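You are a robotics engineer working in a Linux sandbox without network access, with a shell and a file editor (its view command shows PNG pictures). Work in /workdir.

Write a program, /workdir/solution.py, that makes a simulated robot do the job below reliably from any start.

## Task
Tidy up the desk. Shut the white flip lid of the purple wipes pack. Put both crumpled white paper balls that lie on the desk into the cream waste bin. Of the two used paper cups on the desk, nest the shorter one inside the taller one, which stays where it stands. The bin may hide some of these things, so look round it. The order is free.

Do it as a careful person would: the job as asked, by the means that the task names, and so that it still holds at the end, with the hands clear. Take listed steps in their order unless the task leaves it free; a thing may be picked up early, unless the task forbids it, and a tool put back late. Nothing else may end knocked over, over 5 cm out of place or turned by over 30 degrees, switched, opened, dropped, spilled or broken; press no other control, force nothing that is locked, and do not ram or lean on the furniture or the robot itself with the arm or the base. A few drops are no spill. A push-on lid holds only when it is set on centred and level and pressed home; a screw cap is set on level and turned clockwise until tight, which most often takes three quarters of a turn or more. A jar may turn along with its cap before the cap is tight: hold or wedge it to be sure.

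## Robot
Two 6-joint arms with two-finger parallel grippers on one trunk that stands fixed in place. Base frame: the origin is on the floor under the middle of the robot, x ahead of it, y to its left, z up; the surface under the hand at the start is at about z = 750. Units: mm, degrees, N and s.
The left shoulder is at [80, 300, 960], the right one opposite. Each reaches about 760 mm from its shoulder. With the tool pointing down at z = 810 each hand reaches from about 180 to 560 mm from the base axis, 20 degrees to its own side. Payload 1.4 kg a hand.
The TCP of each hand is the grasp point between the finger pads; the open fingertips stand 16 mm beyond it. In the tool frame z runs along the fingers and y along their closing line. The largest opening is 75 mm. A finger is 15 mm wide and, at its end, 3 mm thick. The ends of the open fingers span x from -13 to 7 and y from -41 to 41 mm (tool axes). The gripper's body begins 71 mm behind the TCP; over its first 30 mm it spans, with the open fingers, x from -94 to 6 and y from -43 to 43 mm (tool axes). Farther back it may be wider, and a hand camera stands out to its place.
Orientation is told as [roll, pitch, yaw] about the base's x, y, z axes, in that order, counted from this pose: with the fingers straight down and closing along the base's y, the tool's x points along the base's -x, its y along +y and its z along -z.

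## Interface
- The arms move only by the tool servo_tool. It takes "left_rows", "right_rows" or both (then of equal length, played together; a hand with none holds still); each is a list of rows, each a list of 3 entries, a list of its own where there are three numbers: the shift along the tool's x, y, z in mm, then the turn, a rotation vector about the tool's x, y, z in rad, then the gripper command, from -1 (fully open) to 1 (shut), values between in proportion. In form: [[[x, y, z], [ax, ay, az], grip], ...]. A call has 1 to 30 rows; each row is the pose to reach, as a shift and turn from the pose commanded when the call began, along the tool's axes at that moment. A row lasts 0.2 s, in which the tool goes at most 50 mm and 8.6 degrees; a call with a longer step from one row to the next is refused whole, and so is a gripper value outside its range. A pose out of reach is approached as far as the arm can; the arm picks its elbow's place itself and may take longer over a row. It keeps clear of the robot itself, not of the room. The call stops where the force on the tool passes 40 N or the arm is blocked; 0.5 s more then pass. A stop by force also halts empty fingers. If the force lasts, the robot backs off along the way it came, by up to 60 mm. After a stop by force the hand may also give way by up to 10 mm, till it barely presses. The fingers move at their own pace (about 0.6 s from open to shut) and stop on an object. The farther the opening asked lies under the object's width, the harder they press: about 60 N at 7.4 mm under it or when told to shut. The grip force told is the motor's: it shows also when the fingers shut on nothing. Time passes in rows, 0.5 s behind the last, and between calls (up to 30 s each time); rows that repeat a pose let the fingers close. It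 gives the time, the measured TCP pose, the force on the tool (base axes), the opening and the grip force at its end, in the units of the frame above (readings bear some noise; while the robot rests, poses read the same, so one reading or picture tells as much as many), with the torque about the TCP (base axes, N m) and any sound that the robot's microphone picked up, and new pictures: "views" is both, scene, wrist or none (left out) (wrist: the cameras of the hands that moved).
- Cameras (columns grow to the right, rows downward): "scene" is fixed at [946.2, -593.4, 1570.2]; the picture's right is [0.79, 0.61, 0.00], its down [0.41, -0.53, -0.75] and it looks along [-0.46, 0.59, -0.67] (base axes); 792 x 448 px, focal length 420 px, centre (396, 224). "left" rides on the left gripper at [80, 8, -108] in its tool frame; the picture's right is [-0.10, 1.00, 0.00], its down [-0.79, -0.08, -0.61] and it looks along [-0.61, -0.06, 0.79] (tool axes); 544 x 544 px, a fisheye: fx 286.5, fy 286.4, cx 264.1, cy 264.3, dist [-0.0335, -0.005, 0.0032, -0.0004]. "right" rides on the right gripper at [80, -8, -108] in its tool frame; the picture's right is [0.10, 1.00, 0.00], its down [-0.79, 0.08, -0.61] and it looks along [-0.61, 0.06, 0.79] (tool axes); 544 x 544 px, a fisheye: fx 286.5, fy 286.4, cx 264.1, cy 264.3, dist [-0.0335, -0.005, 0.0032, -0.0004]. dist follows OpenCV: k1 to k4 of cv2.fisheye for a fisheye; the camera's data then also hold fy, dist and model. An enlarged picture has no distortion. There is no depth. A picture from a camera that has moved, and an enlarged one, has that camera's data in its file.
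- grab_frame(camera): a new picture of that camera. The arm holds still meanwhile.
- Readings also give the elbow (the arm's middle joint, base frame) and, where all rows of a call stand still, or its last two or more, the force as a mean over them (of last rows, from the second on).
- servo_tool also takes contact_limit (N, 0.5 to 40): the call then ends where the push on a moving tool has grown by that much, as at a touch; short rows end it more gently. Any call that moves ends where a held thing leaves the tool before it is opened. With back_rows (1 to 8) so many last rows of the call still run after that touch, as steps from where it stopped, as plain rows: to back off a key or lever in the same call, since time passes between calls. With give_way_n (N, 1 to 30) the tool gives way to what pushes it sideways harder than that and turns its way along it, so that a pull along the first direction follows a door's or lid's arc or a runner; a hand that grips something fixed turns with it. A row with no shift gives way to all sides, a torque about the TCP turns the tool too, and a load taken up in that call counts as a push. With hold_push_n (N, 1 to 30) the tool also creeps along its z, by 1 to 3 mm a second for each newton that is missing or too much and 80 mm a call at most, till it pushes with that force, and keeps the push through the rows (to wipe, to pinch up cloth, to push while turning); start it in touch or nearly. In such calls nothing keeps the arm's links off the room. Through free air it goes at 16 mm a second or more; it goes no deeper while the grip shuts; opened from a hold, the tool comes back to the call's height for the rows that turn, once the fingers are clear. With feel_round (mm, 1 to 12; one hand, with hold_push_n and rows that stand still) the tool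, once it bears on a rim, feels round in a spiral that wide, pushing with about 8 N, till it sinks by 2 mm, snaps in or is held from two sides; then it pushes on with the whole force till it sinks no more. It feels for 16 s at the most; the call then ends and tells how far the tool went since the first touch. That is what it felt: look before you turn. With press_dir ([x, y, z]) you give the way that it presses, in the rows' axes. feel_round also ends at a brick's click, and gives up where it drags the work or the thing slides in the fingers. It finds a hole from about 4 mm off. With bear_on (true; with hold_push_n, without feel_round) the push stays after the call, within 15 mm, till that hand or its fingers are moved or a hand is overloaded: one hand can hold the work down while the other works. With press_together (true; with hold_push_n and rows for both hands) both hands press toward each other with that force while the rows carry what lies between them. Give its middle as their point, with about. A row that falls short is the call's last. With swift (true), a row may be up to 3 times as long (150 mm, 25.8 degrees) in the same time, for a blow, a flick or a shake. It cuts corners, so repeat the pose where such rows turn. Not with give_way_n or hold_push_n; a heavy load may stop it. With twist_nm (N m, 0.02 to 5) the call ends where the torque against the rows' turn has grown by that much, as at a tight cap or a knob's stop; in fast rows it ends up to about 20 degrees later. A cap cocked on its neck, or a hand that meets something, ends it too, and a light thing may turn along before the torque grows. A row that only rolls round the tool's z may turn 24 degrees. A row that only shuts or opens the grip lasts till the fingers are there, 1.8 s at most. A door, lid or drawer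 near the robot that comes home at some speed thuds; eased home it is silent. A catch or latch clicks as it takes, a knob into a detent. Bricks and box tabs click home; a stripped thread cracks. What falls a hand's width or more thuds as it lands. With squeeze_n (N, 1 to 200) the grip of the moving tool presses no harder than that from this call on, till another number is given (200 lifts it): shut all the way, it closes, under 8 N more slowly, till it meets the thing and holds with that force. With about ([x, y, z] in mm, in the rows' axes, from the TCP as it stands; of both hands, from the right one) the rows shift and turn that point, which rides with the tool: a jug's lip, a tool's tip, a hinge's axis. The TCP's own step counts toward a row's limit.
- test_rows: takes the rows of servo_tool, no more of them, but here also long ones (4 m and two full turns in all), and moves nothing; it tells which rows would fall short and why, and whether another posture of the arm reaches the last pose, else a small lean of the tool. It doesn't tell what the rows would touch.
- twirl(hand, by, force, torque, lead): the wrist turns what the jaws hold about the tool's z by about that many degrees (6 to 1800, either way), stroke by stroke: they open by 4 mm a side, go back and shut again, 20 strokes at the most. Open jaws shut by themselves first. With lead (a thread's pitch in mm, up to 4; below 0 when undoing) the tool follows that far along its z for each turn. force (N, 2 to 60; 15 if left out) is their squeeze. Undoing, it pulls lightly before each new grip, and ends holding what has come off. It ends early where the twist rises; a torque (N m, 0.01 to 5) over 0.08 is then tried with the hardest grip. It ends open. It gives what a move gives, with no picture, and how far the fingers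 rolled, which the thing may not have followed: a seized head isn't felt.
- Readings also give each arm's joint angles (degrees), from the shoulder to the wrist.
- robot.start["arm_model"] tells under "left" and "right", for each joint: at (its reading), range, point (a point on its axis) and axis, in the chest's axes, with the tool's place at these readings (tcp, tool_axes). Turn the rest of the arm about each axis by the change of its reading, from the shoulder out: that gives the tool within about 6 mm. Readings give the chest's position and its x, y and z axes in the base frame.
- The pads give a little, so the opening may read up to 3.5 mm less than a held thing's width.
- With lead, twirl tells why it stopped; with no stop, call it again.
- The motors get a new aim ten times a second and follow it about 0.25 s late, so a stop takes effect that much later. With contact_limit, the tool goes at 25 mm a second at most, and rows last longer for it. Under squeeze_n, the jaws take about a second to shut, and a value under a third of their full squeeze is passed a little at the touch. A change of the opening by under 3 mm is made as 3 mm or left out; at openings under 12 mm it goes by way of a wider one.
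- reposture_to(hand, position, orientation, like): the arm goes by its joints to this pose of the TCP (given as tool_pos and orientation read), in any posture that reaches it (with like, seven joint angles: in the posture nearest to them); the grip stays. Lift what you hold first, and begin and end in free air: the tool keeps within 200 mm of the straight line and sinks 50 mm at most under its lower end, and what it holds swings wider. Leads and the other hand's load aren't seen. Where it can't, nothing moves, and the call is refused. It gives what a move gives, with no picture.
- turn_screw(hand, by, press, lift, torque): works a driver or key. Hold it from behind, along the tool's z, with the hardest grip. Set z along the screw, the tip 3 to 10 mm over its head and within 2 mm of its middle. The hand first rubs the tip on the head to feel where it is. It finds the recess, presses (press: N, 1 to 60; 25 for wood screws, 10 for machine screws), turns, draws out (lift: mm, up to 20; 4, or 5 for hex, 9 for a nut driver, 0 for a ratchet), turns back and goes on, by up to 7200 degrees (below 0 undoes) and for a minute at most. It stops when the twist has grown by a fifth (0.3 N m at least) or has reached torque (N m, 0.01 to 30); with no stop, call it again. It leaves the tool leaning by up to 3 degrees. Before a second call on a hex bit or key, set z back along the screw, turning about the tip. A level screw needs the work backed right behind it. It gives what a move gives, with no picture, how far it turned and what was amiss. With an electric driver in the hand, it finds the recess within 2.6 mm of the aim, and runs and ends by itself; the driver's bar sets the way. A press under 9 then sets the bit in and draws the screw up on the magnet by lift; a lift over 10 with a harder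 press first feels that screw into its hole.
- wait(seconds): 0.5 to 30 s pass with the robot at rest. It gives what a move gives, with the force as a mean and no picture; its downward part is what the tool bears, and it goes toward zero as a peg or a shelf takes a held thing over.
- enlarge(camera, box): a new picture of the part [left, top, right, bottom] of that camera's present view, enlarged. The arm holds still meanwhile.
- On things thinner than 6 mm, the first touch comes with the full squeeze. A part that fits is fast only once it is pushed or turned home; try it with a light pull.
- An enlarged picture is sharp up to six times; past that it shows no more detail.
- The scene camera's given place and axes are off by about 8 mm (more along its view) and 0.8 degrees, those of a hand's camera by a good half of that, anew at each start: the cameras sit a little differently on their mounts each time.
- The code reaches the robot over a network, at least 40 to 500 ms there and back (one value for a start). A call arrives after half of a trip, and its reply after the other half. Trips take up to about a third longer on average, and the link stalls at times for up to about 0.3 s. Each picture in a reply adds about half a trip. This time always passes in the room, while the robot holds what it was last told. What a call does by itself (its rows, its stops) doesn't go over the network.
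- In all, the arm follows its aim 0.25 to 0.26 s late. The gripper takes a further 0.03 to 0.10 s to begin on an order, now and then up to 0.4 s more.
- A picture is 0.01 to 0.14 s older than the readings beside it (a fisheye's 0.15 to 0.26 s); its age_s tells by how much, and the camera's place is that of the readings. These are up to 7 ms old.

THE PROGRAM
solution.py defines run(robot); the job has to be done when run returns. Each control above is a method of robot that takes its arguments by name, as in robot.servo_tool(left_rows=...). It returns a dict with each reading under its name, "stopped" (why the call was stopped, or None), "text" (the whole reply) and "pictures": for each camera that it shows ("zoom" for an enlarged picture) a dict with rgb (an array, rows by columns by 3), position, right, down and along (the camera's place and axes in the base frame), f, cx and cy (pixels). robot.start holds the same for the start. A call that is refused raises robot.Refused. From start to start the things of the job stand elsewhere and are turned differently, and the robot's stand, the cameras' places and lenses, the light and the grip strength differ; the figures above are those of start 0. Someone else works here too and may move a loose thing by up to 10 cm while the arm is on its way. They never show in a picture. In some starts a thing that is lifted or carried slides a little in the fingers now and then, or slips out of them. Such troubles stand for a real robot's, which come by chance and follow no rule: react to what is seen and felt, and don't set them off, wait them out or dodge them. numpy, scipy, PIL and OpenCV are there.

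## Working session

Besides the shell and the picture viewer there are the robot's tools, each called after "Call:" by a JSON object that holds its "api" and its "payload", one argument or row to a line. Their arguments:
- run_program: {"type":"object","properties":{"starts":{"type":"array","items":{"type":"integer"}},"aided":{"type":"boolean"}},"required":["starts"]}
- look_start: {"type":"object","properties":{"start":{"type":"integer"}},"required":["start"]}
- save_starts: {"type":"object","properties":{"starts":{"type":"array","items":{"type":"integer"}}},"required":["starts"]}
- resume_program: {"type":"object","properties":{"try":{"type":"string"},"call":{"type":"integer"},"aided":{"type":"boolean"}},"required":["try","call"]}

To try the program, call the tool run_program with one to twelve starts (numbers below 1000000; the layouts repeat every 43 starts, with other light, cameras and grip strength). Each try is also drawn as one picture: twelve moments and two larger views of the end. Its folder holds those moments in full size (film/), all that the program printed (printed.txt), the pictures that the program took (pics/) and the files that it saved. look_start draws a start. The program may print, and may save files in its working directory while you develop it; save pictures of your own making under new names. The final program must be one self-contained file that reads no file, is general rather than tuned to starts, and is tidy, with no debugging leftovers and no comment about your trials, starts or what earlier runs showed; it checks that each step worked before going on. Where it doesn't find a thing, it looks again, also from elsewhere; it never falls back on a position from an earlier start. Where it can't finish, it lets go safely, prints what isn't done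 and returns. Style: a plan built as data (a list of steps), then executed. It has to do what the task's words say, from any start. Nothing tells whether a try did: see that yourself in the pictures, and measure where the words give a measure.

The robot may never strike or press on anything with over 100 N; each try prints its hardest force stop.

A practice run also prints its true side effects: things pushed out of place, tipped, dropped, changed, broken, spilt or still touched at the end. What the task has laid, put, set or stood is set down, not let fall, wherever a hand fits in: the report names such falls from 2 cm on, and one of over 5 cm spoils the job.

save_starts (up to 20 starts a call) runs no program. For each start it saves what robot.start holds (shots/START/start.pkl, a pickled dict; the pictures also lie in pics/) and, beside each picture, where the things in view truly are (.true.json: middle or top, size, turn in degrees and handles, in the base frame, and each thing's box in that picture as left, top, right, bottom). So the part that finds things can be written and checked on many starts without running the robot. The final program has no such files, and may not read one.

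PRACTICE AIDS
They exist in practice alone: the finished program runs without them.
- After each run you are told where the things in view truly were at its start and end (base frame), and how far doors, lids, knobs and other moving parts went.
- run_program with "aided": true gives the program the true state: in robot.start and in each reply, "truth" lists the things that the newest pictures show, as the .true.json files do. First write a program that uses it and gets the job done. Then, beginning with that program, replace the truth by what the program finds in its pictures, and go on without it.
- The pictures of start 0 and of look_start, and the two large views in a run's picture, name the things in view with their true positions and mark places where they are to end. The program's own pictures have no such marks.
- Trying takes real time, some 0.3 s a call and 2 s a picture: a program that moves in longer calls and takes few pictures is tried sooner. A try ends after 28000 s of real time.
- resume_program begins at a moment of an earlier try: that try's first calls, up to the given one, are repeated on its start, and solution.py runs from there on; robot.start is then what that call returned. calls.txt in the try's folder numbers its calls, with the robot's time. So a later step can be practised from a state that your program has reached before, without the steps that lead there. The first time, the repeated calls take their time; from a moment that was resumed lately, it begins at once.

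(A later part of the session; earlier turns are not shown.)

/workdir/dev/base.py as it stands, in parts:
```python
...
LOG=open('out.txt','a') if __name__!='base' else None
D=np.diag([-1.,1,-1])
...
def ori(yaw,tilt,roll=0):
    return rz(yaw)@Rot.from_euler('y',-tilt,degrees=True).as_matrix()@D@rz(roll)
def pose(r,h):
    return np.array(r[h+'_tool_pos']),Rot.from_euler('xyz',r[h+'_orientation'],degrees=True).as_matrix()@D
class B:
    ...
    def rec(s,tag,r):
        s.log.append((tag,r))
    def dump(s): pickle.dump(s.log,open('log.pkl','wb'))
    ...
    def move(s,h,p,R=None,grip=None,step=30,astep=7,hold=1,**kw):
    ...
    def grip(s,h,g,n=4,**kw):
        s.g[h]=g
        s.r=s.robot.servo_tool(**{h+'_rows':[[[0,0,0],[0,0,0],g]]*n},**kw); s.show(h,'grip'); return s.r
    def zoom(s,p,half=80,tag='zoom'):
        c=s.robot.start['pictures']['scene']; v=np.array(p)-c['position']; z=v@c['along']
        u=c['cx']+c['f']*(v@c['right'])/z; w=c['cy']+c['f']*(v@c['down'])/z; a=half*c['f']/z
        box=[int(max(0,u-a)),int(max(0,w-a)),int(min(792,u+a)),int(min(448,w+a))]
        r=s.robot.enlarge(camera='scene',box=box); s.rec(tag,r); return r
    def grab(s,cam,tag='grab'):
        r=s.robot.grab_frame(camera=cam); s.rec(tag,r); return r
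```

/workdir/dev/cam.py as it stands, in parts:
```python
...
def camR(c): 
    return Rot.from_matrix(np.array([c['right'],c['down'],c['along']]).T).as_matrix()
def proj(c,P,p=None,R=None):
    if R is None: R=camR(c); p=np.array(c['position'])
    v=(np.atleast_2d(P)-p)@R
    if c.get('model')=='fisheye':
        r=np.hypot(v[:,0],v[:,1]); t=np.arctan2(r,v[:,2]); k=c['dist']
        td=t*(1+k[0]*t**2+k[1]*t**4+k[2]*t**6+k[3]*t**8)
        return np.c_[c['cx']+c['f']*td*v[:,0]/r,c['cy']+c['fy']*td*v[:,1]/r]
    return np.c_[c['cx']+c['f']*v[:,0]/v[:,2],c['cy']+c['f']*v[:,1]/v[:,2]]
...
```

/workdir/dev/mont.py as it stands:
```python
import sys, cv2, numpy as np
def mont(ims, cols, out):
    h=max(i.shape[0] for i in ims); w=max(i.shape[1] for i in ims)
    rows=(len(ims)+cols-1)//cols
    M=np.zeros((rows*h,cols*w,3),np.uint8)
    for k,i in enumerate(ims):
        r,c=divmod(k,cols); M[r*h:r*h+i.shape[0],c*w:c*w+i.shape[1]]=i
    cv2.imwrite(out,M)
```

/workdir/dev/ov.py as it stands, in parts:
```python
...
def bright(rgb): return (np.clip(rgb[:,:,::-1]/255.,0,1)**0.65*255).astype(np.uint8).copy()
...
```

```bash
cd /workdir; for s in 0 14 26; do grep -h "755" runs/005_start$s/out.txt | grep move| cut -c1-330; done
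cat > dev/reg0.py <<'E'
import sys,pickle,cv2,numpy as np
sys.path.insert(0,'/workdir/dev')
from cam import *; from mont import mont
from base import pose
def ortho(c,cen,half=200,res=1.0):
    g=np.arange(-half,half,res); X,Y=np.meshgrid(g,g,indexing='ij'); P=np.c_[X.ravel()+cen[0],Y.ravel()+cen[1],750+0*X.ravel()]
    u=proj(c,P).reshape(len(g),len(g),2).astype(np.float32)
    return cv2.remap(c['rgb'],u[...,0],u[...,1],cv2.INTER_LINEAR)
ims=[]
for s,k in ((0,2),(0,4),(14,3),(26,5)):
    h,r=pickle.load(open(f'runs/005_start{s}/log.pkl','rb'))[k]; p=pose(r,h)[0]
    for c in (r['pictures']['zoom'],r['pictures'][h]):
        o=ortho(c,p); g=np.log(o.astype(np.float32).mean(2)+3); d=cv2.GaussianBlur(g,(0,0),1.2)-cv2.GaussianBlur(g,(0,0),6)
        ims.append(np.dstack([np.clip(128+d*1500,0,255).astype(np.uint8)]*3))
mont(ims,4,'dev/a.png')
E
python3 dev/reg0.py
```

```text
move [ 600. -431.  755.] t 29.6 [600.9, -431.0, 806.2] [-0.1, -25.3, -14.7] F [-0.8, 0.8, -0.4] w 74.9 0.0 q [-13.5, 59.3, 0.0, 56.4, 39.0, 90.6, 1.0] stopped in row 3 (right hand): the force on the tool changed by as much as was asked; the commanded pose now lies on the row's line, as far along as the tool got 
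move [ 642. -401.  755.] t 37.5 [639.7, -400.6, 823.4] [0.3, -40.7, -15.1] F [-0.8, 0.4, -1.2] w 74.9 0.1 q [-9.2, 52.2, 0.0, 71.8, 15.4, 93.5, 4.4] stopped in row 2 (right hand): the force on the tool changed by as much as was asked; the commanded pose now lies on the row's line, as far along as the tool got 
move [479. 333. 755.] t 61.6 [479.4, 333.1, 811.0] [-0.1, -0.5, 0.0] F [4.0, -0.3, 1.3] w 74.9 0.1 q [-4.1, 50.1, 0.0, 71.5, 57.8, 89.9, -4.2] stopped in row 4 (left hand): the force on the tool changed by as much as was asked; the commanded pose now lies on the row's line, as far along as the tool got 
move [ 594. -430.  755.] t 25.4 [595.2, -428.8, 804.9] [0.1, -24.2, -14.9] F [1.6, -1.1, 0.3] w 75.0 0.0 q [-13.5, 58.8, 0.0, 57.5, 39.5, 90.5, 1.3] stopped in row 2 (right hand): the force on the tool changed by as much as was asked; the commanded pose now lies on the row's line, as far along as the tool got 
move [ 646. -405.  755.] t 32.2 [642.8, -403.9, 822.8] [0.2, -41.0, -15.1] F [-1.0, -0.7, 0.5] w 75.0 0.1 q [-9.4, 53.0, 0.0, 70.6, 15.5, 93.5, 4.3] stopped in row 3 (right hand): the force on the tool changed by as much as was asked; the commanded pose now lies on the row's line, as far along as the tool got 
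move [480. 332. 755.] t 52.4 [478.9, 331.6, 821.3] [0.0, -1.3, 0.1] F [-2.3, 0.0, -0.6] w 75.0 0.0 q [-3.9, 48.4, 0.0, 72.1, 58.2, 90.0, -3.8] stopped in row 2 (left hand): the force on the tool changed by as much as was asked; the commanded pose now lies on the row's line, as far along as the tool got 
move [ 597. -431.  755.] t 30.2 [598.6, -430.9, 800.3] [-0.4, -25.0, -14.9] F [-0.7, 0.3, 0.2] w 74.9 0.1 q [-13.5, 59.4, 0.0, 57.6, 38.0, 91.0, 1.3] stopped in row 5 (right hand): the force on the tool changed by as much as was asked; the commanded pose now lies on the row's line, as far along as the tool got 
move [ 645. -401.  755.] t 38.5 [645.6, -401.2, 826.7] [0.9, -41.6, -15.4] F [0.0, 0.4, 0.8] w 74.9 0.1 q [-9.2, 52.7, 0.0, 70.5, 15.3, 93.2, 4.6] stopped in row 4 (right hand): the force on the tool changed by as much as was asked; the commanded pose now lies on the row's line, as far along as the tool got 
move [480. 332. 755.] t 62.1 [479.9, 332.3, 817.0] [0.0, -0.5, -0.2] F [0.3, -0.4, -1.0] w 74.9 0.0 q [-3.9, 49.7, 0.0, 70.8, 59.0, 89.9, -4.1] stopped in row 2 (left hand): the force on the tool changed by as much as was asked; the commanded pose now lies on the row's line, as far along as the tool got 
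```

View /workdir/dev/a.png

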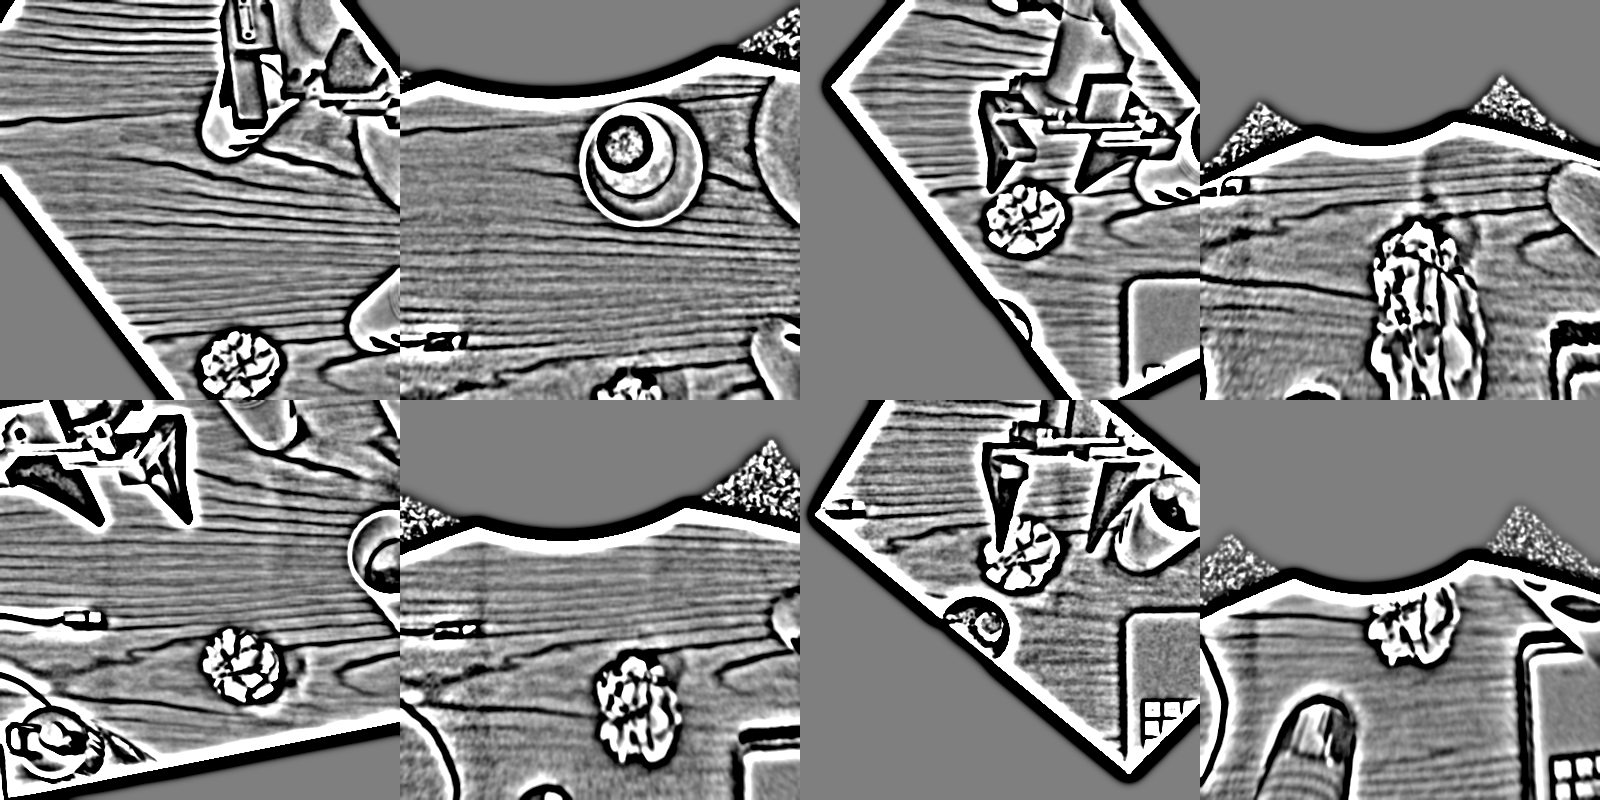

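```bash
cd /workdir; cat > dev/reg.py <<'E'
import sys,pickle,cv2,numpy as np,time
sys.path.insert(0,'/workdir/dev')
from cam import *; from mont import mont
from base import pose
DESK=750.
HM=np.zeros((544,544),np.uint8); cv2.circle(HM,(264,264),312,255,-1); HM[:3]=HM[-3:]=0; HM[:,:3]=HM[:,-3:]=0
cv2.fillPoly(HM,[np.array([[50,360],[170,212],[205,212],[205,340],[315,355],[315,212],[350,212],[450,370],[420,440],[544,544],[0,544],[70,410]])],0)
def chroma(rgb,s):
    l=np.log(cv2.GaussianBlur(rgb.astype(np.float32),(0,0),s)+2)
    return np.dstack([l[...,0]-l[...,2], l[...,1]-(l[...,0]+l[...,2])/2, l.mean(2)])
def grain(c,lo,shape,p,R):
    X,Y=np.meshgrid(lo[0]+np.arange(shape[0]),lo[1]+np.arange(shape[1]),indexing='ij'); P=np.c_[X.ravel(),Y.ravel(),DESK+0*X.ravel()]
    u=proj(c,P,p,R).reshape(*shape,2).astype(np.float32)
    fish=c.get('model')=='fisheye'
    valid=HM if fish else np.full(c['rgb'].shape[:2],255,np.uint8)
    ok=cv2.remap(valid,u[...,0],u[...,1],cv2.INTER_LINEAR)==255
    if fish:
        d2=((P-p)**2).sum(1).reshape(shape); ok&=d2/(p[2]-DESK)/c['f']<2.5
    o=cv2.remap(cv2.GaussianBlur(c['rgb'].astype(np.float32),(0,0),.6),u[...,0],u[...,1],cv2.INTER_LINEAR)
    C=chroma(o,1.5)
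    if ok.sum()<100: return np.zeros(shape,np.float32),ok
    warm=ok&(C[...,2]>3.2); warm&=C[...,0]>np.percentile(C[...,0][warm],70)-.08; warm&=C[...,1]<np.median(C[...,1][warm])+.03
    ref=np.median(C[warm],0); D=C-ref
    m=ok&(D[...,0]>-.13)&(np.abs(D[...,1])<.035)&(D[...,2]>-1.0)
    m=cv2.erode(cv2.morphologyEx(m.astype(np.uint8),cv2.MORPH_CLOSE,np.ones((3,3))),np.ones((7,7))).astype(np.float32)
    g=np.log(o.mean(2)+3)
    nb=lambda a,s:cv2.GaussianBlur(a*m,(0,0),s)/(cv2.GaussianBlur(m,(0,0),s)+1e-4)
    d=nb(g,1.0)-nb(g,5); d=d/(np.sqrt(nb(d*d,12))+.004)
    return (d*m).astype(np.float32),m>0
def register(c,zoom,p,R,sp=(15,15,7),sr=1.2,dbg=None):
    S=44; N=440
    look=R[:,2]-0.5*R[:,1]; h=p[2]-DESK; ahead=look[:2]/max(-look[2],.6)*h
    lo=np.round(p[:2]+ahead-N/2)
    W,wm=grain(c,lo,(N,N),p,R); M,mm=grain(zoom,lo-S,(N+2*S,N+2*S),np.array(zoom['position']),camR(zoom))
    maps=[];cen=[]
    for i in range(0,N,40):
        for j in range(0,N,40):
            if wm[i:i+40,j:j+40].mean()>.25 and mm[i:i+40+2*S,j:j+40+2*S].mean()>.1:
                maps.append(cv2.matchTemplate(M[i:i+40+2*S,j:j+40+2*S],W[i:i+40,j:j+40],cv2.TM_CCORR)); cen.append([lo[0]+i+20,lo[1]+j+20,DESK])
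    if len(maps)<5: return None
    cen=np.array(cen); mid=cen.mean(0); maps=np.pad(np.array(maps),((0,0),(20,20),(20,20)))
    def land(x,P):
        d=(P-p)@Rot.from_rotvec(x[3:]).as_matrix().T; o=p+x[:3]
        return (o+d*((DESK-o[2])/d[:,2])[:,None])[:,:2]
    rng=np.random.default_rng(0); cand=[]
    for k in range(400):
        x=np.r_[0,0,rng.normal()*sp[2],rng.normal(size=3)*np.radians(sr)]*(k>0)
        x[:2]=mid[:2]-land(x,mid[None])[0]
        sh=np.clip(np.round(land(x,cen)-cen[:,:2]),-20,20).astype(int)+20
        tot=sum(m[a:a+2*S+1,b:b+2*S+1] for m,(a,b) in zip(maps,sh))
        i,j=np.unravel_index(tot.argmax(),tot.shape); x[:2]+=[i-S,j-S]; cand.append((tot.max(),x))
    cand.sort(key=lambda a:-a[0])
    I,J=np.nonzero(wm[::2,::3]); I*=2;J*=3; P=np.c_[lo[0]+I,lo[1]+J,DESK+0*I]; w=W[I,J]
    gx,gy=np.gradient(M); stack=np.dstack([M,gx,gy,mm.astype(np.float32)])
    sig=np.r_[sp,[np.radians(sr)]*3]
    def refine(x):
        for it in range(25):
            q=land(x,P); u=(q-lo+S).astype(np.float32)
            s=cv2.remap(stack,u[None,:,1],u[None,:,0],cv2.INTER_LINEAR)[0]; ok=s[:,3]>.99
            if ok.sum()<200: return 0,0,x,None
            Jm=np.stack([((land(x+e*1e-3,P)-q)*s[:,1:3]).sum(1)/1e-3 for e in np.diag(sig)],1)[ok]
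            a=(s[ok,0]@w[ok])/(s[ok,0]@s[ok,0]); res=w[ok]-a*s[ok,0]; Jm*=a; var=res.var()*8
            H=Jm.T@Jm/var+np.eye(6); st=np.linalg.solve(H,Jm.T@res/var-x/sig); x=x+1.5*st*sig
            if np.abs(st).max()<.003: break
        return np.corrcoef(w[ok],s[ok,0])[0,1],ok.sum(),x,np.linalg.inv(H)*np.outer(sig,sig)
    out=[refine(x) for _,x in cand[:3]]
    best=max(out,key=lambda o:o[0]*np.sqrt(o[1]))
    if dbg is not None: dbg+= [W,M[S:-S,S:-S]]
    return best
if __name__=='__main__':
  np.set_printoptions(precision=1,suppress=True,linewidth=200)
  for run in sys.argv[1:]:
    print(run)
    for k,(h,r) in enumerate(pickle.load(open(run+'/log.pkl','rb'))):
        if h=='start' or r['tag']=='touch': continue
        c=r['pictures'][h]; tcp,Rt=pose(r,h); p=np.array(c['position']); R=camR(c)
        w0=Rot.from_rotvec(np.radians([0,2.8,0])).as_matrix(); p1=tcp+[0,0,-14]+w0@(p-tcp); R1=w0@R
        t=time.time(); o=register(c,r['pictures']['zoom'],p1,R1)
        if o is None or o[3] is None: print(k,'none'); continue
        ncc,n,x,cov=o; Rn=Rot.from_rotvec(x[3:]).as_matrix()@R1; dR=Rn@R.T; dt=p1+x[:3]+dR@(tcp-p)-tcp
        sd=np.sqrt(np.diag(cov)); sd[3:]=np.degrees(sd[3:])
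        print(k,h[0],tcp.round(),round(r[h+'_orientation'][1]),'ncc %.2f n %d'%(ncc,n),'dtcp',dt,'rot',np.degrees(Rot.from_matrix(dR).as_rotvec()),'sd',sd,'%.1fs'%(time.time()-t))
E
python3 dev/reg.py runs/005_start0 runs/005_start14 runs/005_start26
```

```text
runs/005_start0
1 r [ 446. -331.  982.] -2 ncc 0.89 n 11063 dtcp [2.6 5.2 0.3] rot [0.4 2.9 0.5] sd [0.3 0.5 0.2 0.1 0.1 0. ] 0.5s
2 r [ 554. -334.  947.] -18 ncc 0.89 n 10881 dtcp [ 0.8  4.  -5.7] rot [0.3 3.3 0.3] sd [0.3 0.4 0.3 0.1 0.1 0. ] 0.4s
3 r [ 639. -330.  905.] -35 ncc 0.88 n 7176 dtcp [  3.    4.1 -10.1] rot [0.1 3.4 0.2] sd [0.2 0.5 0.4 0.1 0.1 0.1] 0.3s
4 r [ 701. -319.  862.] -51 ncc 0.88 n 3188 dtcp [  5.9   4.2 -14.7] rot [-0.   3.2  0.1] sd [0.2 0.6 0.5 0.1 0.1 0.1] 0.3s
5 r [ 750. -309.  897.] -60 ncc 0.72 n 2617 dtcp [  6.7   4.5 -15.4] rot [-0.7  3.6 -0.2] sd [0.7 1.4 1.2 0.3 0.2 0.3] 0.3s
6 r [ 779. -280.  958.] -76 ncc 0.92 n 632 dtcp [ 12.7   4.1 -23. ] rot [-0.6  3.2 -0.3] sd [1.7 2.9 2.8 0.4 0.4 0.5] 0.2s
7 r [ 642. -400.  953.] -35 ncc 0.89 n 3697 dtcp [  8.3   9.9 -11.7] rot [0.7 3.1 0.5] sd [0.5 0.9 0.7 0.1 0.2 0.1] 0.3s
8 r [ 602. -426.  912.] -31 ncc 0.90 n 6640 dtcp [ 5.2  9.8 -9.9] rot [1.2 3.1 0.6] sd [0.3 0.4 0.4 0.1 0.1 0. ] 0.6s
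9 r [ 600. -431.  812.] -25 ncc 0.86 n 4010 dtcp [ 4.6 10.5 -8.7] rot [1.2 3.1 0.6] sd [0.2 0.4 0.4 0.1 0.1 0.1] 0.4s
11 r [ 642. -401.  828.] -41 ncc 0.88 n 3893 dtcp [  6.    5.6 -12.3] rot [0.8 3.2 0.4] sd [0.2 0.4 0.3 0.1 0.1 0.1] 0.4s
13 l [479. 231. 935.] 0 ncc 0.90 n 8760 dtcp [7.8 1.1 0.8] rot [-1.4 -1.8 -1.6] sd [0.3 0.5 0.2 0.1 0.  0. ] 0.5s
14 l [502. 209. 853.] -1 ncc 0.88 n 4582 dtcp [ 7.7  0.9 -0.3] rot [-1.3 -1.7 -1.7] sd [0.3 0.6 0.4 0.1 0.1 0.1] 0.5s
15 l [557. 200. 932.] -18 ncc 0.20 n 6567 dtcp [ 35.9  -6.5 -23.8] rot [ 1.9  2.8 -0.9] sd [2.  3.1 2.3 0.5 0.5 0.3] 0.4s
16 l [644. 259. 933.] -40 ncc 0.09 n 4506 dtcp [-22.4   1.6 -11.6] rot [-0.4  2.6  0.6] sd [3.3 6.5 5.2 0.8 0.8 0.8] 0.3s
17 l [483. 328. 901.] -6 ncc 0.16 n 9163 dtcp [38.1  2.5  4.3] rot [-1.1  4.8 -2.6] sd [2.2 3.5 1.8 0.6 0.5 0.3] 0.6s
18 l [479. 333. 818.] -1 ncc 0.17 n 4909 dtcp [  3.7  -3.9 -19. ] rot [ 0.6  3.9 -0.8] sd [2.3 3.  1.9 0.6 0.8 0.4] 0.4s
runs/005_start14
1 r [ 442. -331.  984.] 0 ncc 0.83 n 12421 dtcp [-1.4 20.3 -4.7] rot [ 1.7 -0.8 -0.7] sd [0.4 0.4 0.4 0.1 0.1 0. ] 0.4s
2 r [ 561. -332.  952.] -20 ncc 0.83 n 14135 dtcp [-2.1 17.6 -3.5] rot [ 2.  -0.5 -0.2] sd [0.2 0.4 0.3 0.  0.1 0. ] 0.4s
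3 r [ 641. -331.  904.] -36 ncc 0.85 n 9519 dtcp [-3.2 15.8 -2.4] rot [ 1.7 -0.2  0.3] sd [0.2 0.4 0.3 0.  0.1 0. ] 0.4s
4 r [ 697. -318.  861.] -50 ncc 0.84 n 5235 dtcp [-3.2 15.1 -2.4] rot [ 1.5 -0.3  0.7] sd [0.2 0.5 0.4 0.1 0.1 0.1] 0.3s
5 r [ 750. -311.  895.] -60 ncc 0.73 n 1722 dtcp [-0.1 13.3 -5.4] rot [2.  0.4 1.9] sd [0.8 2.1 1.4 0.3 0.4 0.3] 0.3s
6 none
7 r [ 640. -397.  958.] -35 ncc 0.78 n 8635 dtcp [-4.5 18.  -4.6] rot [ 1.8 -0.9  0.8] sd [0.4 0.6 0.6 0.1 0.1 0.1] 0.4s
8 r [ 604. -428.  911.] -31 ncc 0.82 n 13815 dtcp [-1.7 20.1 -3.2] rot [ 2.1 -0.8  0.5] sd [0.1 0.3 0.3 0.  0.1 0. ] 0.4s
9 r [ 594. -430.  806.] -24 ncc 0.83 n 7660 dtcp [-1.1 21.5 -2.2] rot [ 2.  -0.8  0.2] sd [0.1 0.3 0.2 0.  0.  0. ] 0.4s
11 r [ 646. -405.  831.] -42 ncc 0.80 n 7081 dtcp [-2.4 17.3 -2.3] rot [ 1.7 -0.7  0.5] sd [0.1 0.3 0.3 0.  0.1 0.1] 0.3s
13 l [491. 230. 929.] -3 ncc 0.82 n 11963 dtcp [-1.7 16.6  0.9] rot [ 1.4  4.  -0.5] sd [0.4 0.4 0.2 0.1 0.1 0. ] 0.4s
14 l [483. 214. 853.] 3 ncc 0.85 n 8560 dtcp [-1.2 17.4  2.4] rot [ 1.4  4.1 -0.6] sd [0.3 0.3 0.2 0.1 0.1 0. ] 0.4s
15 l [557. 201. 943.] -19 ncc 0.84 n 8611 dtcp [-6.6 17.4 -5. ] rot [ 1.6  4.4 -0.6] sd [0.5 0.5 0.3 0.1 0.1 0. ] 0.3s
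16 l [638. 260. 924.] -39 ncc 0.89 n 2171 dtcp [-5.7 14.6 -9. ] rot [ 0.   4.8 -1.1] sd [1.3 2.  1.6 0.4 0.4 0.2] 0.3s
17 l [487. 326. 900.] -6 ncc 0.84 n 11146 dtcp [-3.2 10.8  0.1] rot [ 0.4  4.6 -0.8] sd [0.3 0.3 0.2 0.1 0.1 0. ] 0.3s
18 l [480. 332. 823.] -1 ncc 0.80 n 6599 dtcp [-2.4  9.9  2.2] rot [ 0.2  4.5 -0.9] sd [0.3 0.3 0.2 0.1 0.1 0. ] 0.3s
runs/005_start26
1 r [ 440. -332.  984.] -1 ncc 0.43 n 12185 dtcp [ 9.2 20.6 -5.4] rot [ 1.6  1.6 -0.6] sd [1.1 1.3 0.7 0.2 0.2 0.1] 0.6s
2 r [ 559. -331.  948.] -20 ncc 0.83 n 11799 dtcp [-10.9   1.9   7.5] rot [ 0.9  1.  -1.5] sd [0.2 0.4 0.2 0.  0.  0. ] 0.6s
3 r [ 640. -330.  906.] -36 ncc 0.81 n 8308 dtcp [-12.5   1.4   4.5] rot [ 1.4  1.3 -1.3] sd [0.1 0.4 0.2 0.1 0.  0. ] 0.4s
4 r [ 700. -319.  859.] -50 ncc 0.82 n 3596 dtcp [-12.8   1.6   0.8] rot [ 1.8  1.4 -0.9] sd [0.2 0.4 0.3 0.1 0.1 0.1] 0.3s
5 r [ 750. -309.  900.] -60 ncc 0.71 n 1898 dtcp [-13.7   4.4  -2.5] rot [ 1.2  0.9 -1.2] sd [0.6 1.6 1.  0.3 0.2 0.3] 0.3s
6 none
7 r [ 640. -398.  949.] -34 ncc 0.83 n 6090 dtcp [-12.6   5.2   1.7] rot [ 1.3  0.8 -1.2] sd [0.4 0.5 0.4 0.1 0.1 0. ] 0.5s
8 r [ 603. -429.  915.] -31 ncc 0.86 n 7898 dtcp [-10.7   6.3   4.2] rot [ 1.7  0.6 -1.1] sd [0.2 0.4 0.3 0.1 0.1 0. ] 0.4s
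9 r [ 597. -431.  810.] -25 ncc 0.24 n 3377 dtcp [  4.8  11.7 -19.6] rot [ 1.7  2.7 -1.3] sd [1.  2.6 1.2 0.3 0.4 0.4] 0.3s
11 r [ 645. -401.  832.] -42 ncc 0.81 n 3881 dtcp [-11.9   3.9   2.2] rot [ 1.7  0.9 -1.1] sd [0.2 0.5 0.4 0.1 0.1 0.1] 0.3s
13 l [487. 229. 925.] -3 ncc 0.69 n 9663 dtcp [-3.6 17.   3.8] rot [-1.1  4.1 -0.9] sd [0.5 0.7 0.3 0.1 0.1 0. ] 0.5s
14 l [477. 213. 856.] 5 ncc 0.71 n 5040 dtcp [-3.8 17.4  4.6] rot [-1.2  4.1 -0.8] sd [0.6 0.7 0.4 0.1 0.1 0.1] 0.5s
15 l [560. 199. 946.] -20 ncc 0.72 n 8558 dtcp [-9.4 18.4 -3. ] rot [-0.1  4.3 -1.3] sd [0.3 0.5 0.3 0.1 0.1 0. ] 0.3s
16 l [640. 259. 926.] -40 ncc 0.78 n 6549 dtcp [-5.9 10.7 -7.2] rot [-0.3  4.6 -1.6] sd [0.3 0.7 0.7 0.1 0.1 0.1] 0.2s
17 l [481. 330. 899.] -5 ncc 0.75 n 10280 dtcp [-5.3 11.4  1.8] rot [-2.2  4.4 -1.2] sd [0.3 0.4 0.2 0.1 0.1 0. ] 0.4s
18 l [480. 332. 818.] 0 ncc 0.73 n 5455 dtcp [-4.5 11.1  2.7] rot [-2.2  4.1 -1. ] sd [0.4 0.3 0.2 0.1 0.1 0. ] 0.5s
```

```bash
cd /workdir; cat > dev/fitmodel.py <<'E'
import sys,pickle,numpy as np
sys.path.insert(0,'/workdir/dev')
from reg import *; from kin import Arm
np.set_printoptions(precision=1,suppress=True,linewidth=200)
def twists(arm,q):
    R=np.eye(3);t=np.zeros(3);o=[]
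    for i in range(6):
        o.append((R@arm.pt[i]+t,R@arm.ax[i]))
        Ri=Rot.from_rotvec(arm.ax[i]*np.radians(q[i]-arm.at[i])).as_matrix()
        t=t+R@(arm.pt[i]-Ri@arm.pt[i]); R=R@Ri
    return o
for run in sys.argv[1:]:
    L=pickle.load(open(run+'/log.pkl','rb'))
    for h in('right','left'):
        arm=Arm(L[0][1]['arm_model'][h]); obs=[]; prev=None
        for t,r in L:
            if t!=h or r['tag']=='touch': continue
            c=r['pictures'][h]; tcp,Rt=pose(r,h); p=np.array(c['position']); R=camR(c); best=None
            for pit in ((3,0,-2,5) if prev is None else (None,)):
                w0=prev if pit is None else Rot.from_rotvec(np.radians([0,pit,0])).as_matrix()
                p1=tcp+[0,0,-3]+w0@(p-tcp); R1=w0@R; o=register(c,r['pictures']['zoom'],p1,R1)
                if o and o[0]>.6 and (best is None or o[0]>best[0][0]): best=(o,p1,R1)
            if best is None: continue
            (ncc,n,x,cov),p1,R1=best; Rn=Rot.from_rotvec(x[3:]).as_matrix()@R1; prev=Rn@R.T
            if n<2500: continue
            q=np.array(r[h+'_joint angles'])[[0,1,3,4,5,6]]
            obs.append(dict(q=q,p=p,R=R,tcp=tcp,Rt=Rt,P=p1+x[:3],Rn=Rn,fk=arm.fk(q)))
        def pred(z,o):
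            dq=z[:6]; p0,R0,_=o['fk']; p1,R1,_=arm.fk(o['q']+dq); dR=R1@R0.T
            p=p1+dR@(o['p']+o['Rt']@z[6:9]-p0); R=dR@o['R']@Rot.from_rotvec(np.radians(z[9:12])).as_matrix()
            Z=Rot.from_rotvec([0,0,np.radians(z[14])]).as_matrix(); c0=np.array([550,0,750.])
            return c0+(Z@(p-c0))*(1+z[15]/100)+[z[12],z[13],0],Z@R
        def res(z):
            o_=[]
            for o in obs:
                p,R=pred(z,o); w=Rot.from_matrix(o['Rn']@R.T).as_rotvec(); o_.append(np.r_[o['P']-p+np.cross(w,o['tcp']-o['p']),np.degrees(w)*4])
            return np.r_[np.ravel(o_),z/np.r_[1,1.5,2,3,2,2,4,4,4,.5,.5,.5,15,15,1,1.5]]
        r=least_squares(res,np.zeros(16)); z=r.x; e=r.fun[:-16].reshape(-1,6)/[1,1,1,4,4,4]
        print(run,h,len(obs),'dq',z[:6],'mount',z[6:12],'frame',z[12:],'rms',np.sqrt((e**2).mean(0)),'fk-read',np.abs([o['fk'][0]-o['tcp'] for o in obs]).max(0))
E
python3 dev/fitmodel.py runs/005_start0 runs/005_start14 runs/005_start26
python3 -c "
import cv2,sys,pickle
sys.path.insert(0,'dev')
from mont import *; from ov import *; from base import pose
ims=[]
for s,c in ((0,'right'),(4,'right'),(0,'left'),(14,'left')):
    d=pickle.load(open(f'shots/{s}/start.pkl','rb')); k=d['pictures'][c]; p,R=pose(d,c)
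    im=bright(k['rgb']); im=cv2.resize(im[200:420,60:460],None,fx=2.2,fy=2.2,interpolation=cv2.INTER_CUBIC)
    for y in (-37.5,37.5):
      for x,z in ((0,0),(0,16),(7,16),(6,-71),(-94,-71)):
        u=(proj(k,p+R@[x,y,z])[0]-[60,200]+.5)*2.2; cv2.circle(im,tuple(u.astype(int).tolist()),2,(0,0,255),-1)
    ims.append(im)
mont(ims,2,'dev/a.png')"
```

```text
runs/005_start0 right 9 dq [-0.3  0.4 -0.6  3.2 -0.5 -0.2] mount [ 5.9  4.8 -0.1  0.4  0.  -0.2] frame [17.6 -2.   0.2 -0.8] rms [0.6 1.  0.9 0.2 0.2 0.2] fk-read [0.3 0.5 0.5]
runs/005_start0 left 6 dq [ 0.  -0.7  0.8 -1.7 -1.  -1.6] mount [ 2.8  2.   0.7 -0.4 -0.1  0. ] frame [ 3.6  1.1 -0.1 -0.2] rms [0.4 0.9 0.6 0.2 0.1 0.2] fk-read [0.4 0.5 0.4]
runs/005_start14 right 8 dq [-0.2 -0.3  0.1 -0.2 -2.1  0.2] mount [ 3.6 -1.7 -0.1 -0.1  0.   0.1] frame [ 1.3  8.5 -0.5 -1.9] rms [0.7 1.3 0.7 0.2 0.1 0.2] fk-read [0.5 0.5 0.9]
runs/005_start14 left 5 dq [-0.2  0.3 -0.2  4.4  0.6 -0.4] mount [-0.6  0.6 -4.4 -0.1  0.   0. ] frame [ 8.6 13.9 -0.5 -2. ] rms [0.8 0.5 0.6 0.1 0.2 0.1] fk-read [0.4 0.5 0.3]
runs/005_start26 right 7 dq [ 0.1 -0.2  0.2  1.6 -0.3  1.7] mount [ 3.3 -2.4 -7.6 -0.5 -0.2  0.1] frame [ 0.3  0.5  0.1 -0.2] rms [0.4 0.9 0.5 0.1 0.2 0.2] fk-read [0.2 0.4 0.3]
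runs/005_start26 left 6 dq [-0.3  0.2 -0.7  5.  -1.3 -0.9] mount [-4.2  3.7 -1.3 -0.2 -0.2 -0.3] frame [ 4.5 14.3 -0.4 -1.3] rms [1.3 1.1 0.7 0.2 0.3 0.1] fk-read [0.3 0.5 0.6]
```

View /workdir/dev/a.png

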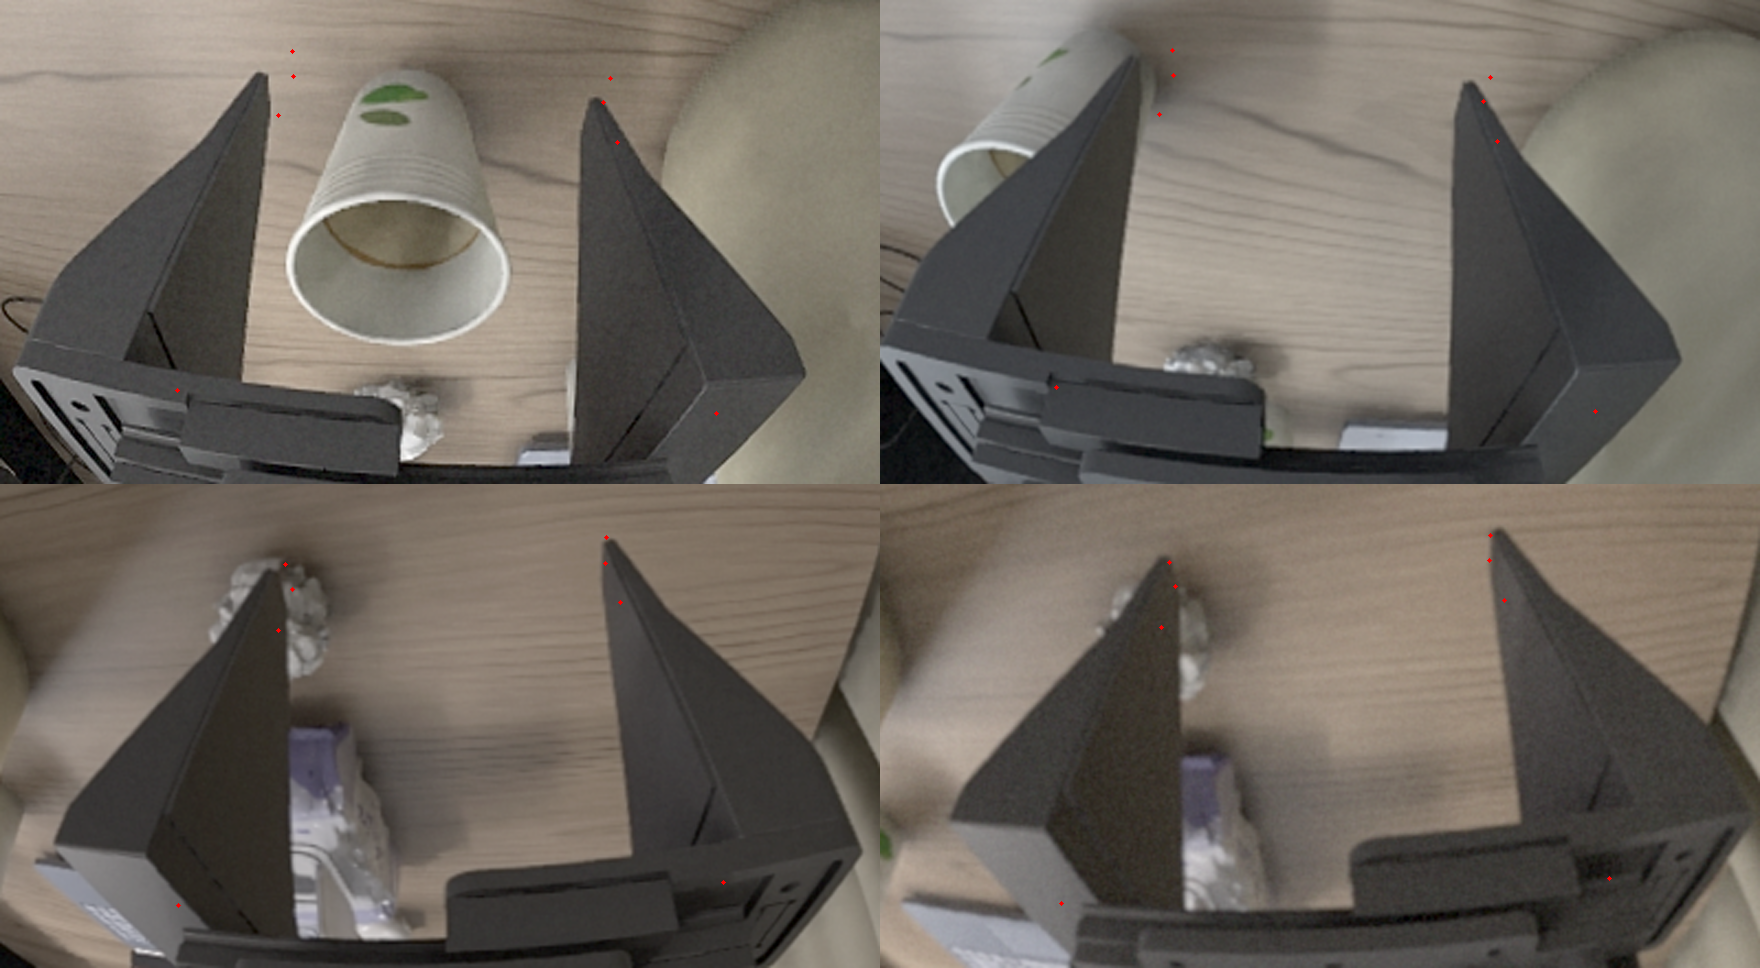

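```bash
cd /workdir; cat > dev/fing.py <<'E'
import sys,pickle,cv2,numpy as np,os
sys.path.insert(0,'/workdir/dev')
from cam import *; from base import pose; from ov import bright; from mont import mont
from scipy.ndimage import map_coordinates
from scipy.sparse import lil_matrix
np.set_printoptions(precision=1,suppress=True,linewidth=200)
def rays(c,uv):
    x=(uv[:,0]-c['cx'])/c['f'];y=(uv[:,1]-c['cy'])/c['fy'];td=np.hypot(x,y);t=td.copy();k=c['dist']
    for _ in range(8): t=td/(1+k[0]*t**2+k[1]*t**4+k[2]*t**6+k[3]*t**8)
    return np.c_[np.sin(t)*x/td,np.sin(t)*y/td,np.cos(t)]
data=[]
for s in sorted(map(int,os.listdir('shots'))):
    d=pickle.load(open(f'shots/{s}/start.pkl','rb'))
    for h in('left','right'):
        c=d['pictures'][h]; p,R=pose(d,h); g=cv2.GaussianBlur(np.sqrt(c['rgb'].astype(np.float32).mean(2)),(0,0),.8)
        data.append(dict(s=s,h=h,c=c,p=R.T@(c['position']-p),R=R.T@camR(c),g=g,w=d[h+'_gripper_width']))
print([ (e['p'],e['c']['f'],e['c']['cx']) for e in data[:6]])
e=data[0]; px=lambda a:(np.array(a,float)-[0,484])/2.2+[60,200]-.5
def hit(uv,ax,val):
    d=rays(e['c'],uv)@e['R'].T; return e['p']+d*((val-e['p'][ax])/d[:,ax])[:,None]
inner=hit(px([[607,541],[603,565],[611,660],[630,835]]),1,37.5); outer=hit(px([[615,542],[640,578],[665,612],[740,680],[808,738]]),0,7)
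V=np.r_[inner[::-1],outer]; print(V)
SEG=[(0,1,14),(1,2,8),(2,3,3),(3,4,1),(4,5,5),(5,6,5),(6,7,8),(7,8,8)]
def pts(V):
    P=np.concatenate([V[a]+(V[b]-V[a])*((np.arange(n)+.5)/n)[:,None] for a,b,n in SEG]); T=np.concatenate([np.tile((V[b]-V[a])/np.linalg.norm(V[b]-V[a]),(n,1)) for a,b,n in SEG])
    return np.r_[P,P*[1,-1,1]],np.r_[T,-T*[1,-1,1]]
def look(e,x,P): return proj(e['c'],P,e['p']+x[:3],e['R']@Rot.from_rotvec(np.radians(x[3:])).as_matrix())
def normals(e,x,P,T):
    u=look(e,x,P); t=look(e,x,P+T*.1)-u; return u,np.c_[t[:,1],-t[:,0]]/np.linalg.norm(t,axis=1)[:,None]
samp=lambda g,u:map_coordinates(g,np.moveaxis(u,-1,0)[::-1],order=1)
P,T=pts(V); X=[]
for e in data:
    u,n=normals(e,np.zeros(6),P,T); G=np.stack(np.meshgrid(np.arange(-13,13.1,1),np.arange(-13,13.1,1),np.arange(-16,16.1,2)),-1).reshape(-1,3)
    U=proj(e['c'],(P[None]-G[:,None]).reshape(-1,3),e['p'],e['R']).reshape(len(G),-1,2)
    sc=np.clip(samp(e['g'],U+2*n)-samp(e['g'],U-2*n),-1,2).mean(1); X.append(np.r_[G[sc.argmax()],0,0,0])
X=np.array(X); V0=V.copy()
for it in range(4):
    P,T=pts(V); E=[]
    for e,x in zip(data,X):
        u,n=normals(e,x,P,T); s=np.arange(-3,3.01,.1); U=u[:,None]+s[None,:,None]*n[:,None]
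        gr=samp(e['g'],U+n[:,None])-samp(e['g'],U-n[:,None]); E.append((u+s[gr.argmax(1)][:,None]*n,n,gr.max(1)>.6))
    def res(z):
        V=z[:27].reshape(9,3); P,T=pts(V); X=z[27:].reshape(-1,6)
        return np.concatenate([np.r_[((look(e,x,P)-q)*n).sum(1)*ok*2,x/[4,4,5,.45,.45,.45]] for e,x,(q,n,ok) in zip(data,X,E)]+[(V[:4,1]-37.5)*5,(V-V0).ravel()/2])
    m=len(P)+6; S=lil_matrix((m*len(data)+31,27+6*len(data))); S[:,:27]=1
    for i in range(len(data)): S[i*m:i*m+m,27+6*i:33+6*i]=1
    r=least_squares(res,np.r_[V.ravel(),X.ravel()],jac_sparsity=S,loss='soft_l1',max_nfev=25); V=r.x[:27].reshape(9,3); X=r.x[27:].reshape(-1,6)
    print('med',np.median(np.abs(r.fun))/2,'mean',X.mean(0),X[::2].mean(0),X[1::2].mean(0),'sd',X.std(0))
print(V.round(1).tolist()); 
for e,x in zip(data,X):
    if e['s'] in(0,14,26): print(e['s'],e['h'],x)
print(np.abs(X).max(0))
ims=[]
for k in (1,9,0,28):
    e=data[k]; im=cv2.resize(bright(e['c']['rgb'])[200:420,60:460],None,fx=2.2,fy=2.2,interpolation=cv2.INTER_CUBIC)
    for u in (look(e,X[k],pts(V)[0])-[60,200]+.5)*2.2: cv2.circle(im,tuple(u.astype(int).tolist()),1,(0,0,255),-1)
    ims.append(im)
mont(ims[:2],2,'dev/a.png')
E
python3 dev/fing.py
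```

```text
[(array([  80. ,    8.5, -107. ]), 286.5, 264.1), (array([  80.3,   -8.3, -108.6]), 286.5, 264.1), (array([  79.7,    8. , -107.3]), 286.5, 264.1), (array([  80. ,   -7.4, -108.5]), 286.5, 264.1), (array([  80. ,    7.7, -107.3]), 286.5, 264.1), (array([  79.5,   -7.6, -108.4]), 286.5, 264.1)]
[[-42.   37.5 -31.4]
 [-19.9  37.5   4.1]
 [ -2.2  37.5  18.6]
 [  6.4  37.5  15.5]
 [  7.   39.   13.8]
 [  7.   41.1  -1.3]
 [  7.   43.1 -13.4]
 [  7.   51.6 -34.1]
 [  7.   59.  -49.1]]
med 0.14635609436303607 mean [-0.1  0.2  0.5 -0.   0.1  0. ] [ 0.   0.3 -0.7 -0.   0.2  0. ] [-0.3  0.1  1.7  0.   0.1 -0. ] sd [3.9 2.8 4.6 0.3 0.2 0.3]
med 0.13900951897351638 mean [-0.1  0.2  0.4 -0.   0.1  0. ] [ 0.   0.4 -0.9 -0.   0.2  0. ] [-0.3  0.1  1.6 -0.   0.1 -0. ] sd [3.9 2.8 4.7 0.3 0.2 0.3]
med 0.1379140241975772 mean [-0.1  0.2  0.3 -0.   0.1  0. ] [ 0.   0.4 -1.  -0.   0.2  0. ] [-0.3  0.1  1.5 -0.   0.1 -0. ] sd [3.9 2.8 4.7 0.3 0.2 0.3]
med 0.13968054281066933 mean [-0.1  0.2  0.3 -0.   0.1  0. ] [ 0.   0.3 -1.  -0.   0.2  0. ] [-0.2  0.1  1.5 -0.   0.1 -0. ] sd [3.9 2.8 4.7 0.3 0.2 0.3]
[[-42.6, 39.0, -28.1], [-16.2, 37.2, 1.2], [-4.0, 37.4, 15.1], [7.3, 37.5, 14.4], [6.6, 40.0, 12.2], [6.4, 42.6, -1.7], [6.7, 44.4, -12.7], [6.9, 53.0, -33.7], [7.2, 59.1, -49.0]]
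0 left [-1.7  1.4  2.3 -0.2  0.1  0. ]
0 right [1.2 4.9 2.7 0.4 0.1 0.3]
14 left [-3.4 -1.7 -1.7  0.5  0.5 -0. ]
14 right [-0.8  0.2  2.8  0.1 -0.  -0. ]
26 left [-8.7  1.5  0.9 -0.8 -0.2 -0.4]
26 right [-1.5 -1.4 -5.3 -0.5 -0.  -0.2]
[11.7  7.7 10.9  0.8  0.7  0.9]
```

View /workdir/dev/a.png

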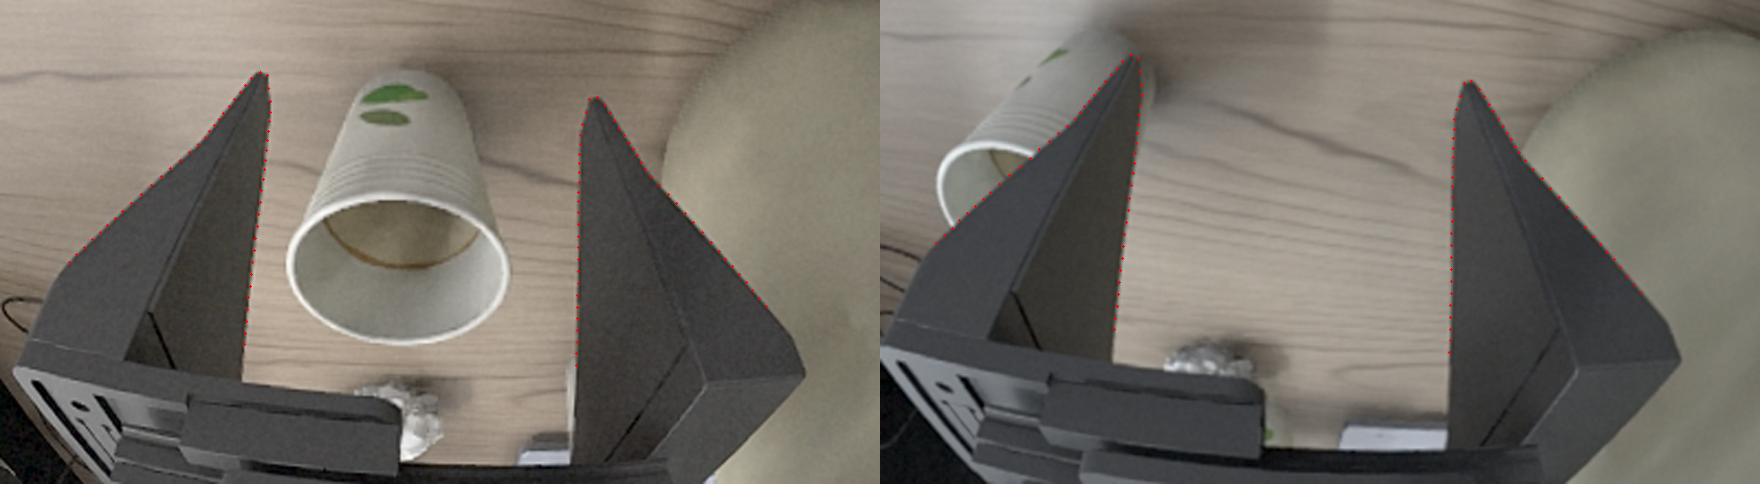

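```bash
cd /workdir; cat dev/base.py > solution.py; cat >> solution.py <<'E'
def run(robot):
    b=B(robot); b.rec('start',robot.start)
    T=robot.start['truth']; g=lambda n:[np.array(t['centre']) for t in T if t['name']==n]
    ball=[p for p in g('paper ball') if p[1]>0][0]; binp=g('waste bin')[0]; pack=g('wet wipes pack')[0]
    h='left'
    def go(p,R=None,**k):
        b.move(h,p,R,**k)
        b.move(h,p,R,step=10)
    go(ball+[0,0,100],ori(-10,5))
    go(ball+[0,0,3],ori(-10,5),step=15)
    b.grab(h); b.grip(h,1,8,squeeze_n=10); b.grab(h)
    b.move(h,ball+[0,0,120]); b.grab(h)
    b.move(h,[ball[0],ball[1],1090],ori(-10,45))
    go([binp[0],binp[1],1080],ori(-42,45))
    go([binp[0]+15,binp[1]-15,985],ori(-42,40))
    b.zoom(binp+[0,0,150],200)
    b.grip(h,-1); b.grab(h)
    b.move(h,[binp[0],binp[1],1090],ori(-42,45))
    b.move(h,[pack[0]-60,pack[1]+90,1050],ori(-5,35),grip=1)
    go(pack+[0,75,130],ori(-5,35))
    go(pack+[0,75,92],ori(-5,35)); b.zoom(pack+[0,0,50],110)
    b.move(h,pack+[0,25,88],ori(-5,35),step=8); b.zoom(pack+[0,0,50],110)
    b.move(h,pack+[0,-10,80],ori(-5,35),step=8); b.zoom(pack+[0,0,50],110)
    b.move(h,pack+[0,-18,58],ori(-5,35),step=5); b.zoom(pack+[0,0,50],110)
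    for k in range(4):
        p=pose(b.r,h)[0]
        b.move(h,p+[0,0,-6],step=3); print(b.r['text'],file=LOG); r=b.zoom(pack+[0,0,50],110); print([t['now'] for t in r['truth'] if t['name']=='wipes lid'],file=LOG)
    b.move(h,pack+[-30,0,150]); b.zoom(pack+[0,0,50],110)
    b.dump()
E
```

```text
(no output)
```

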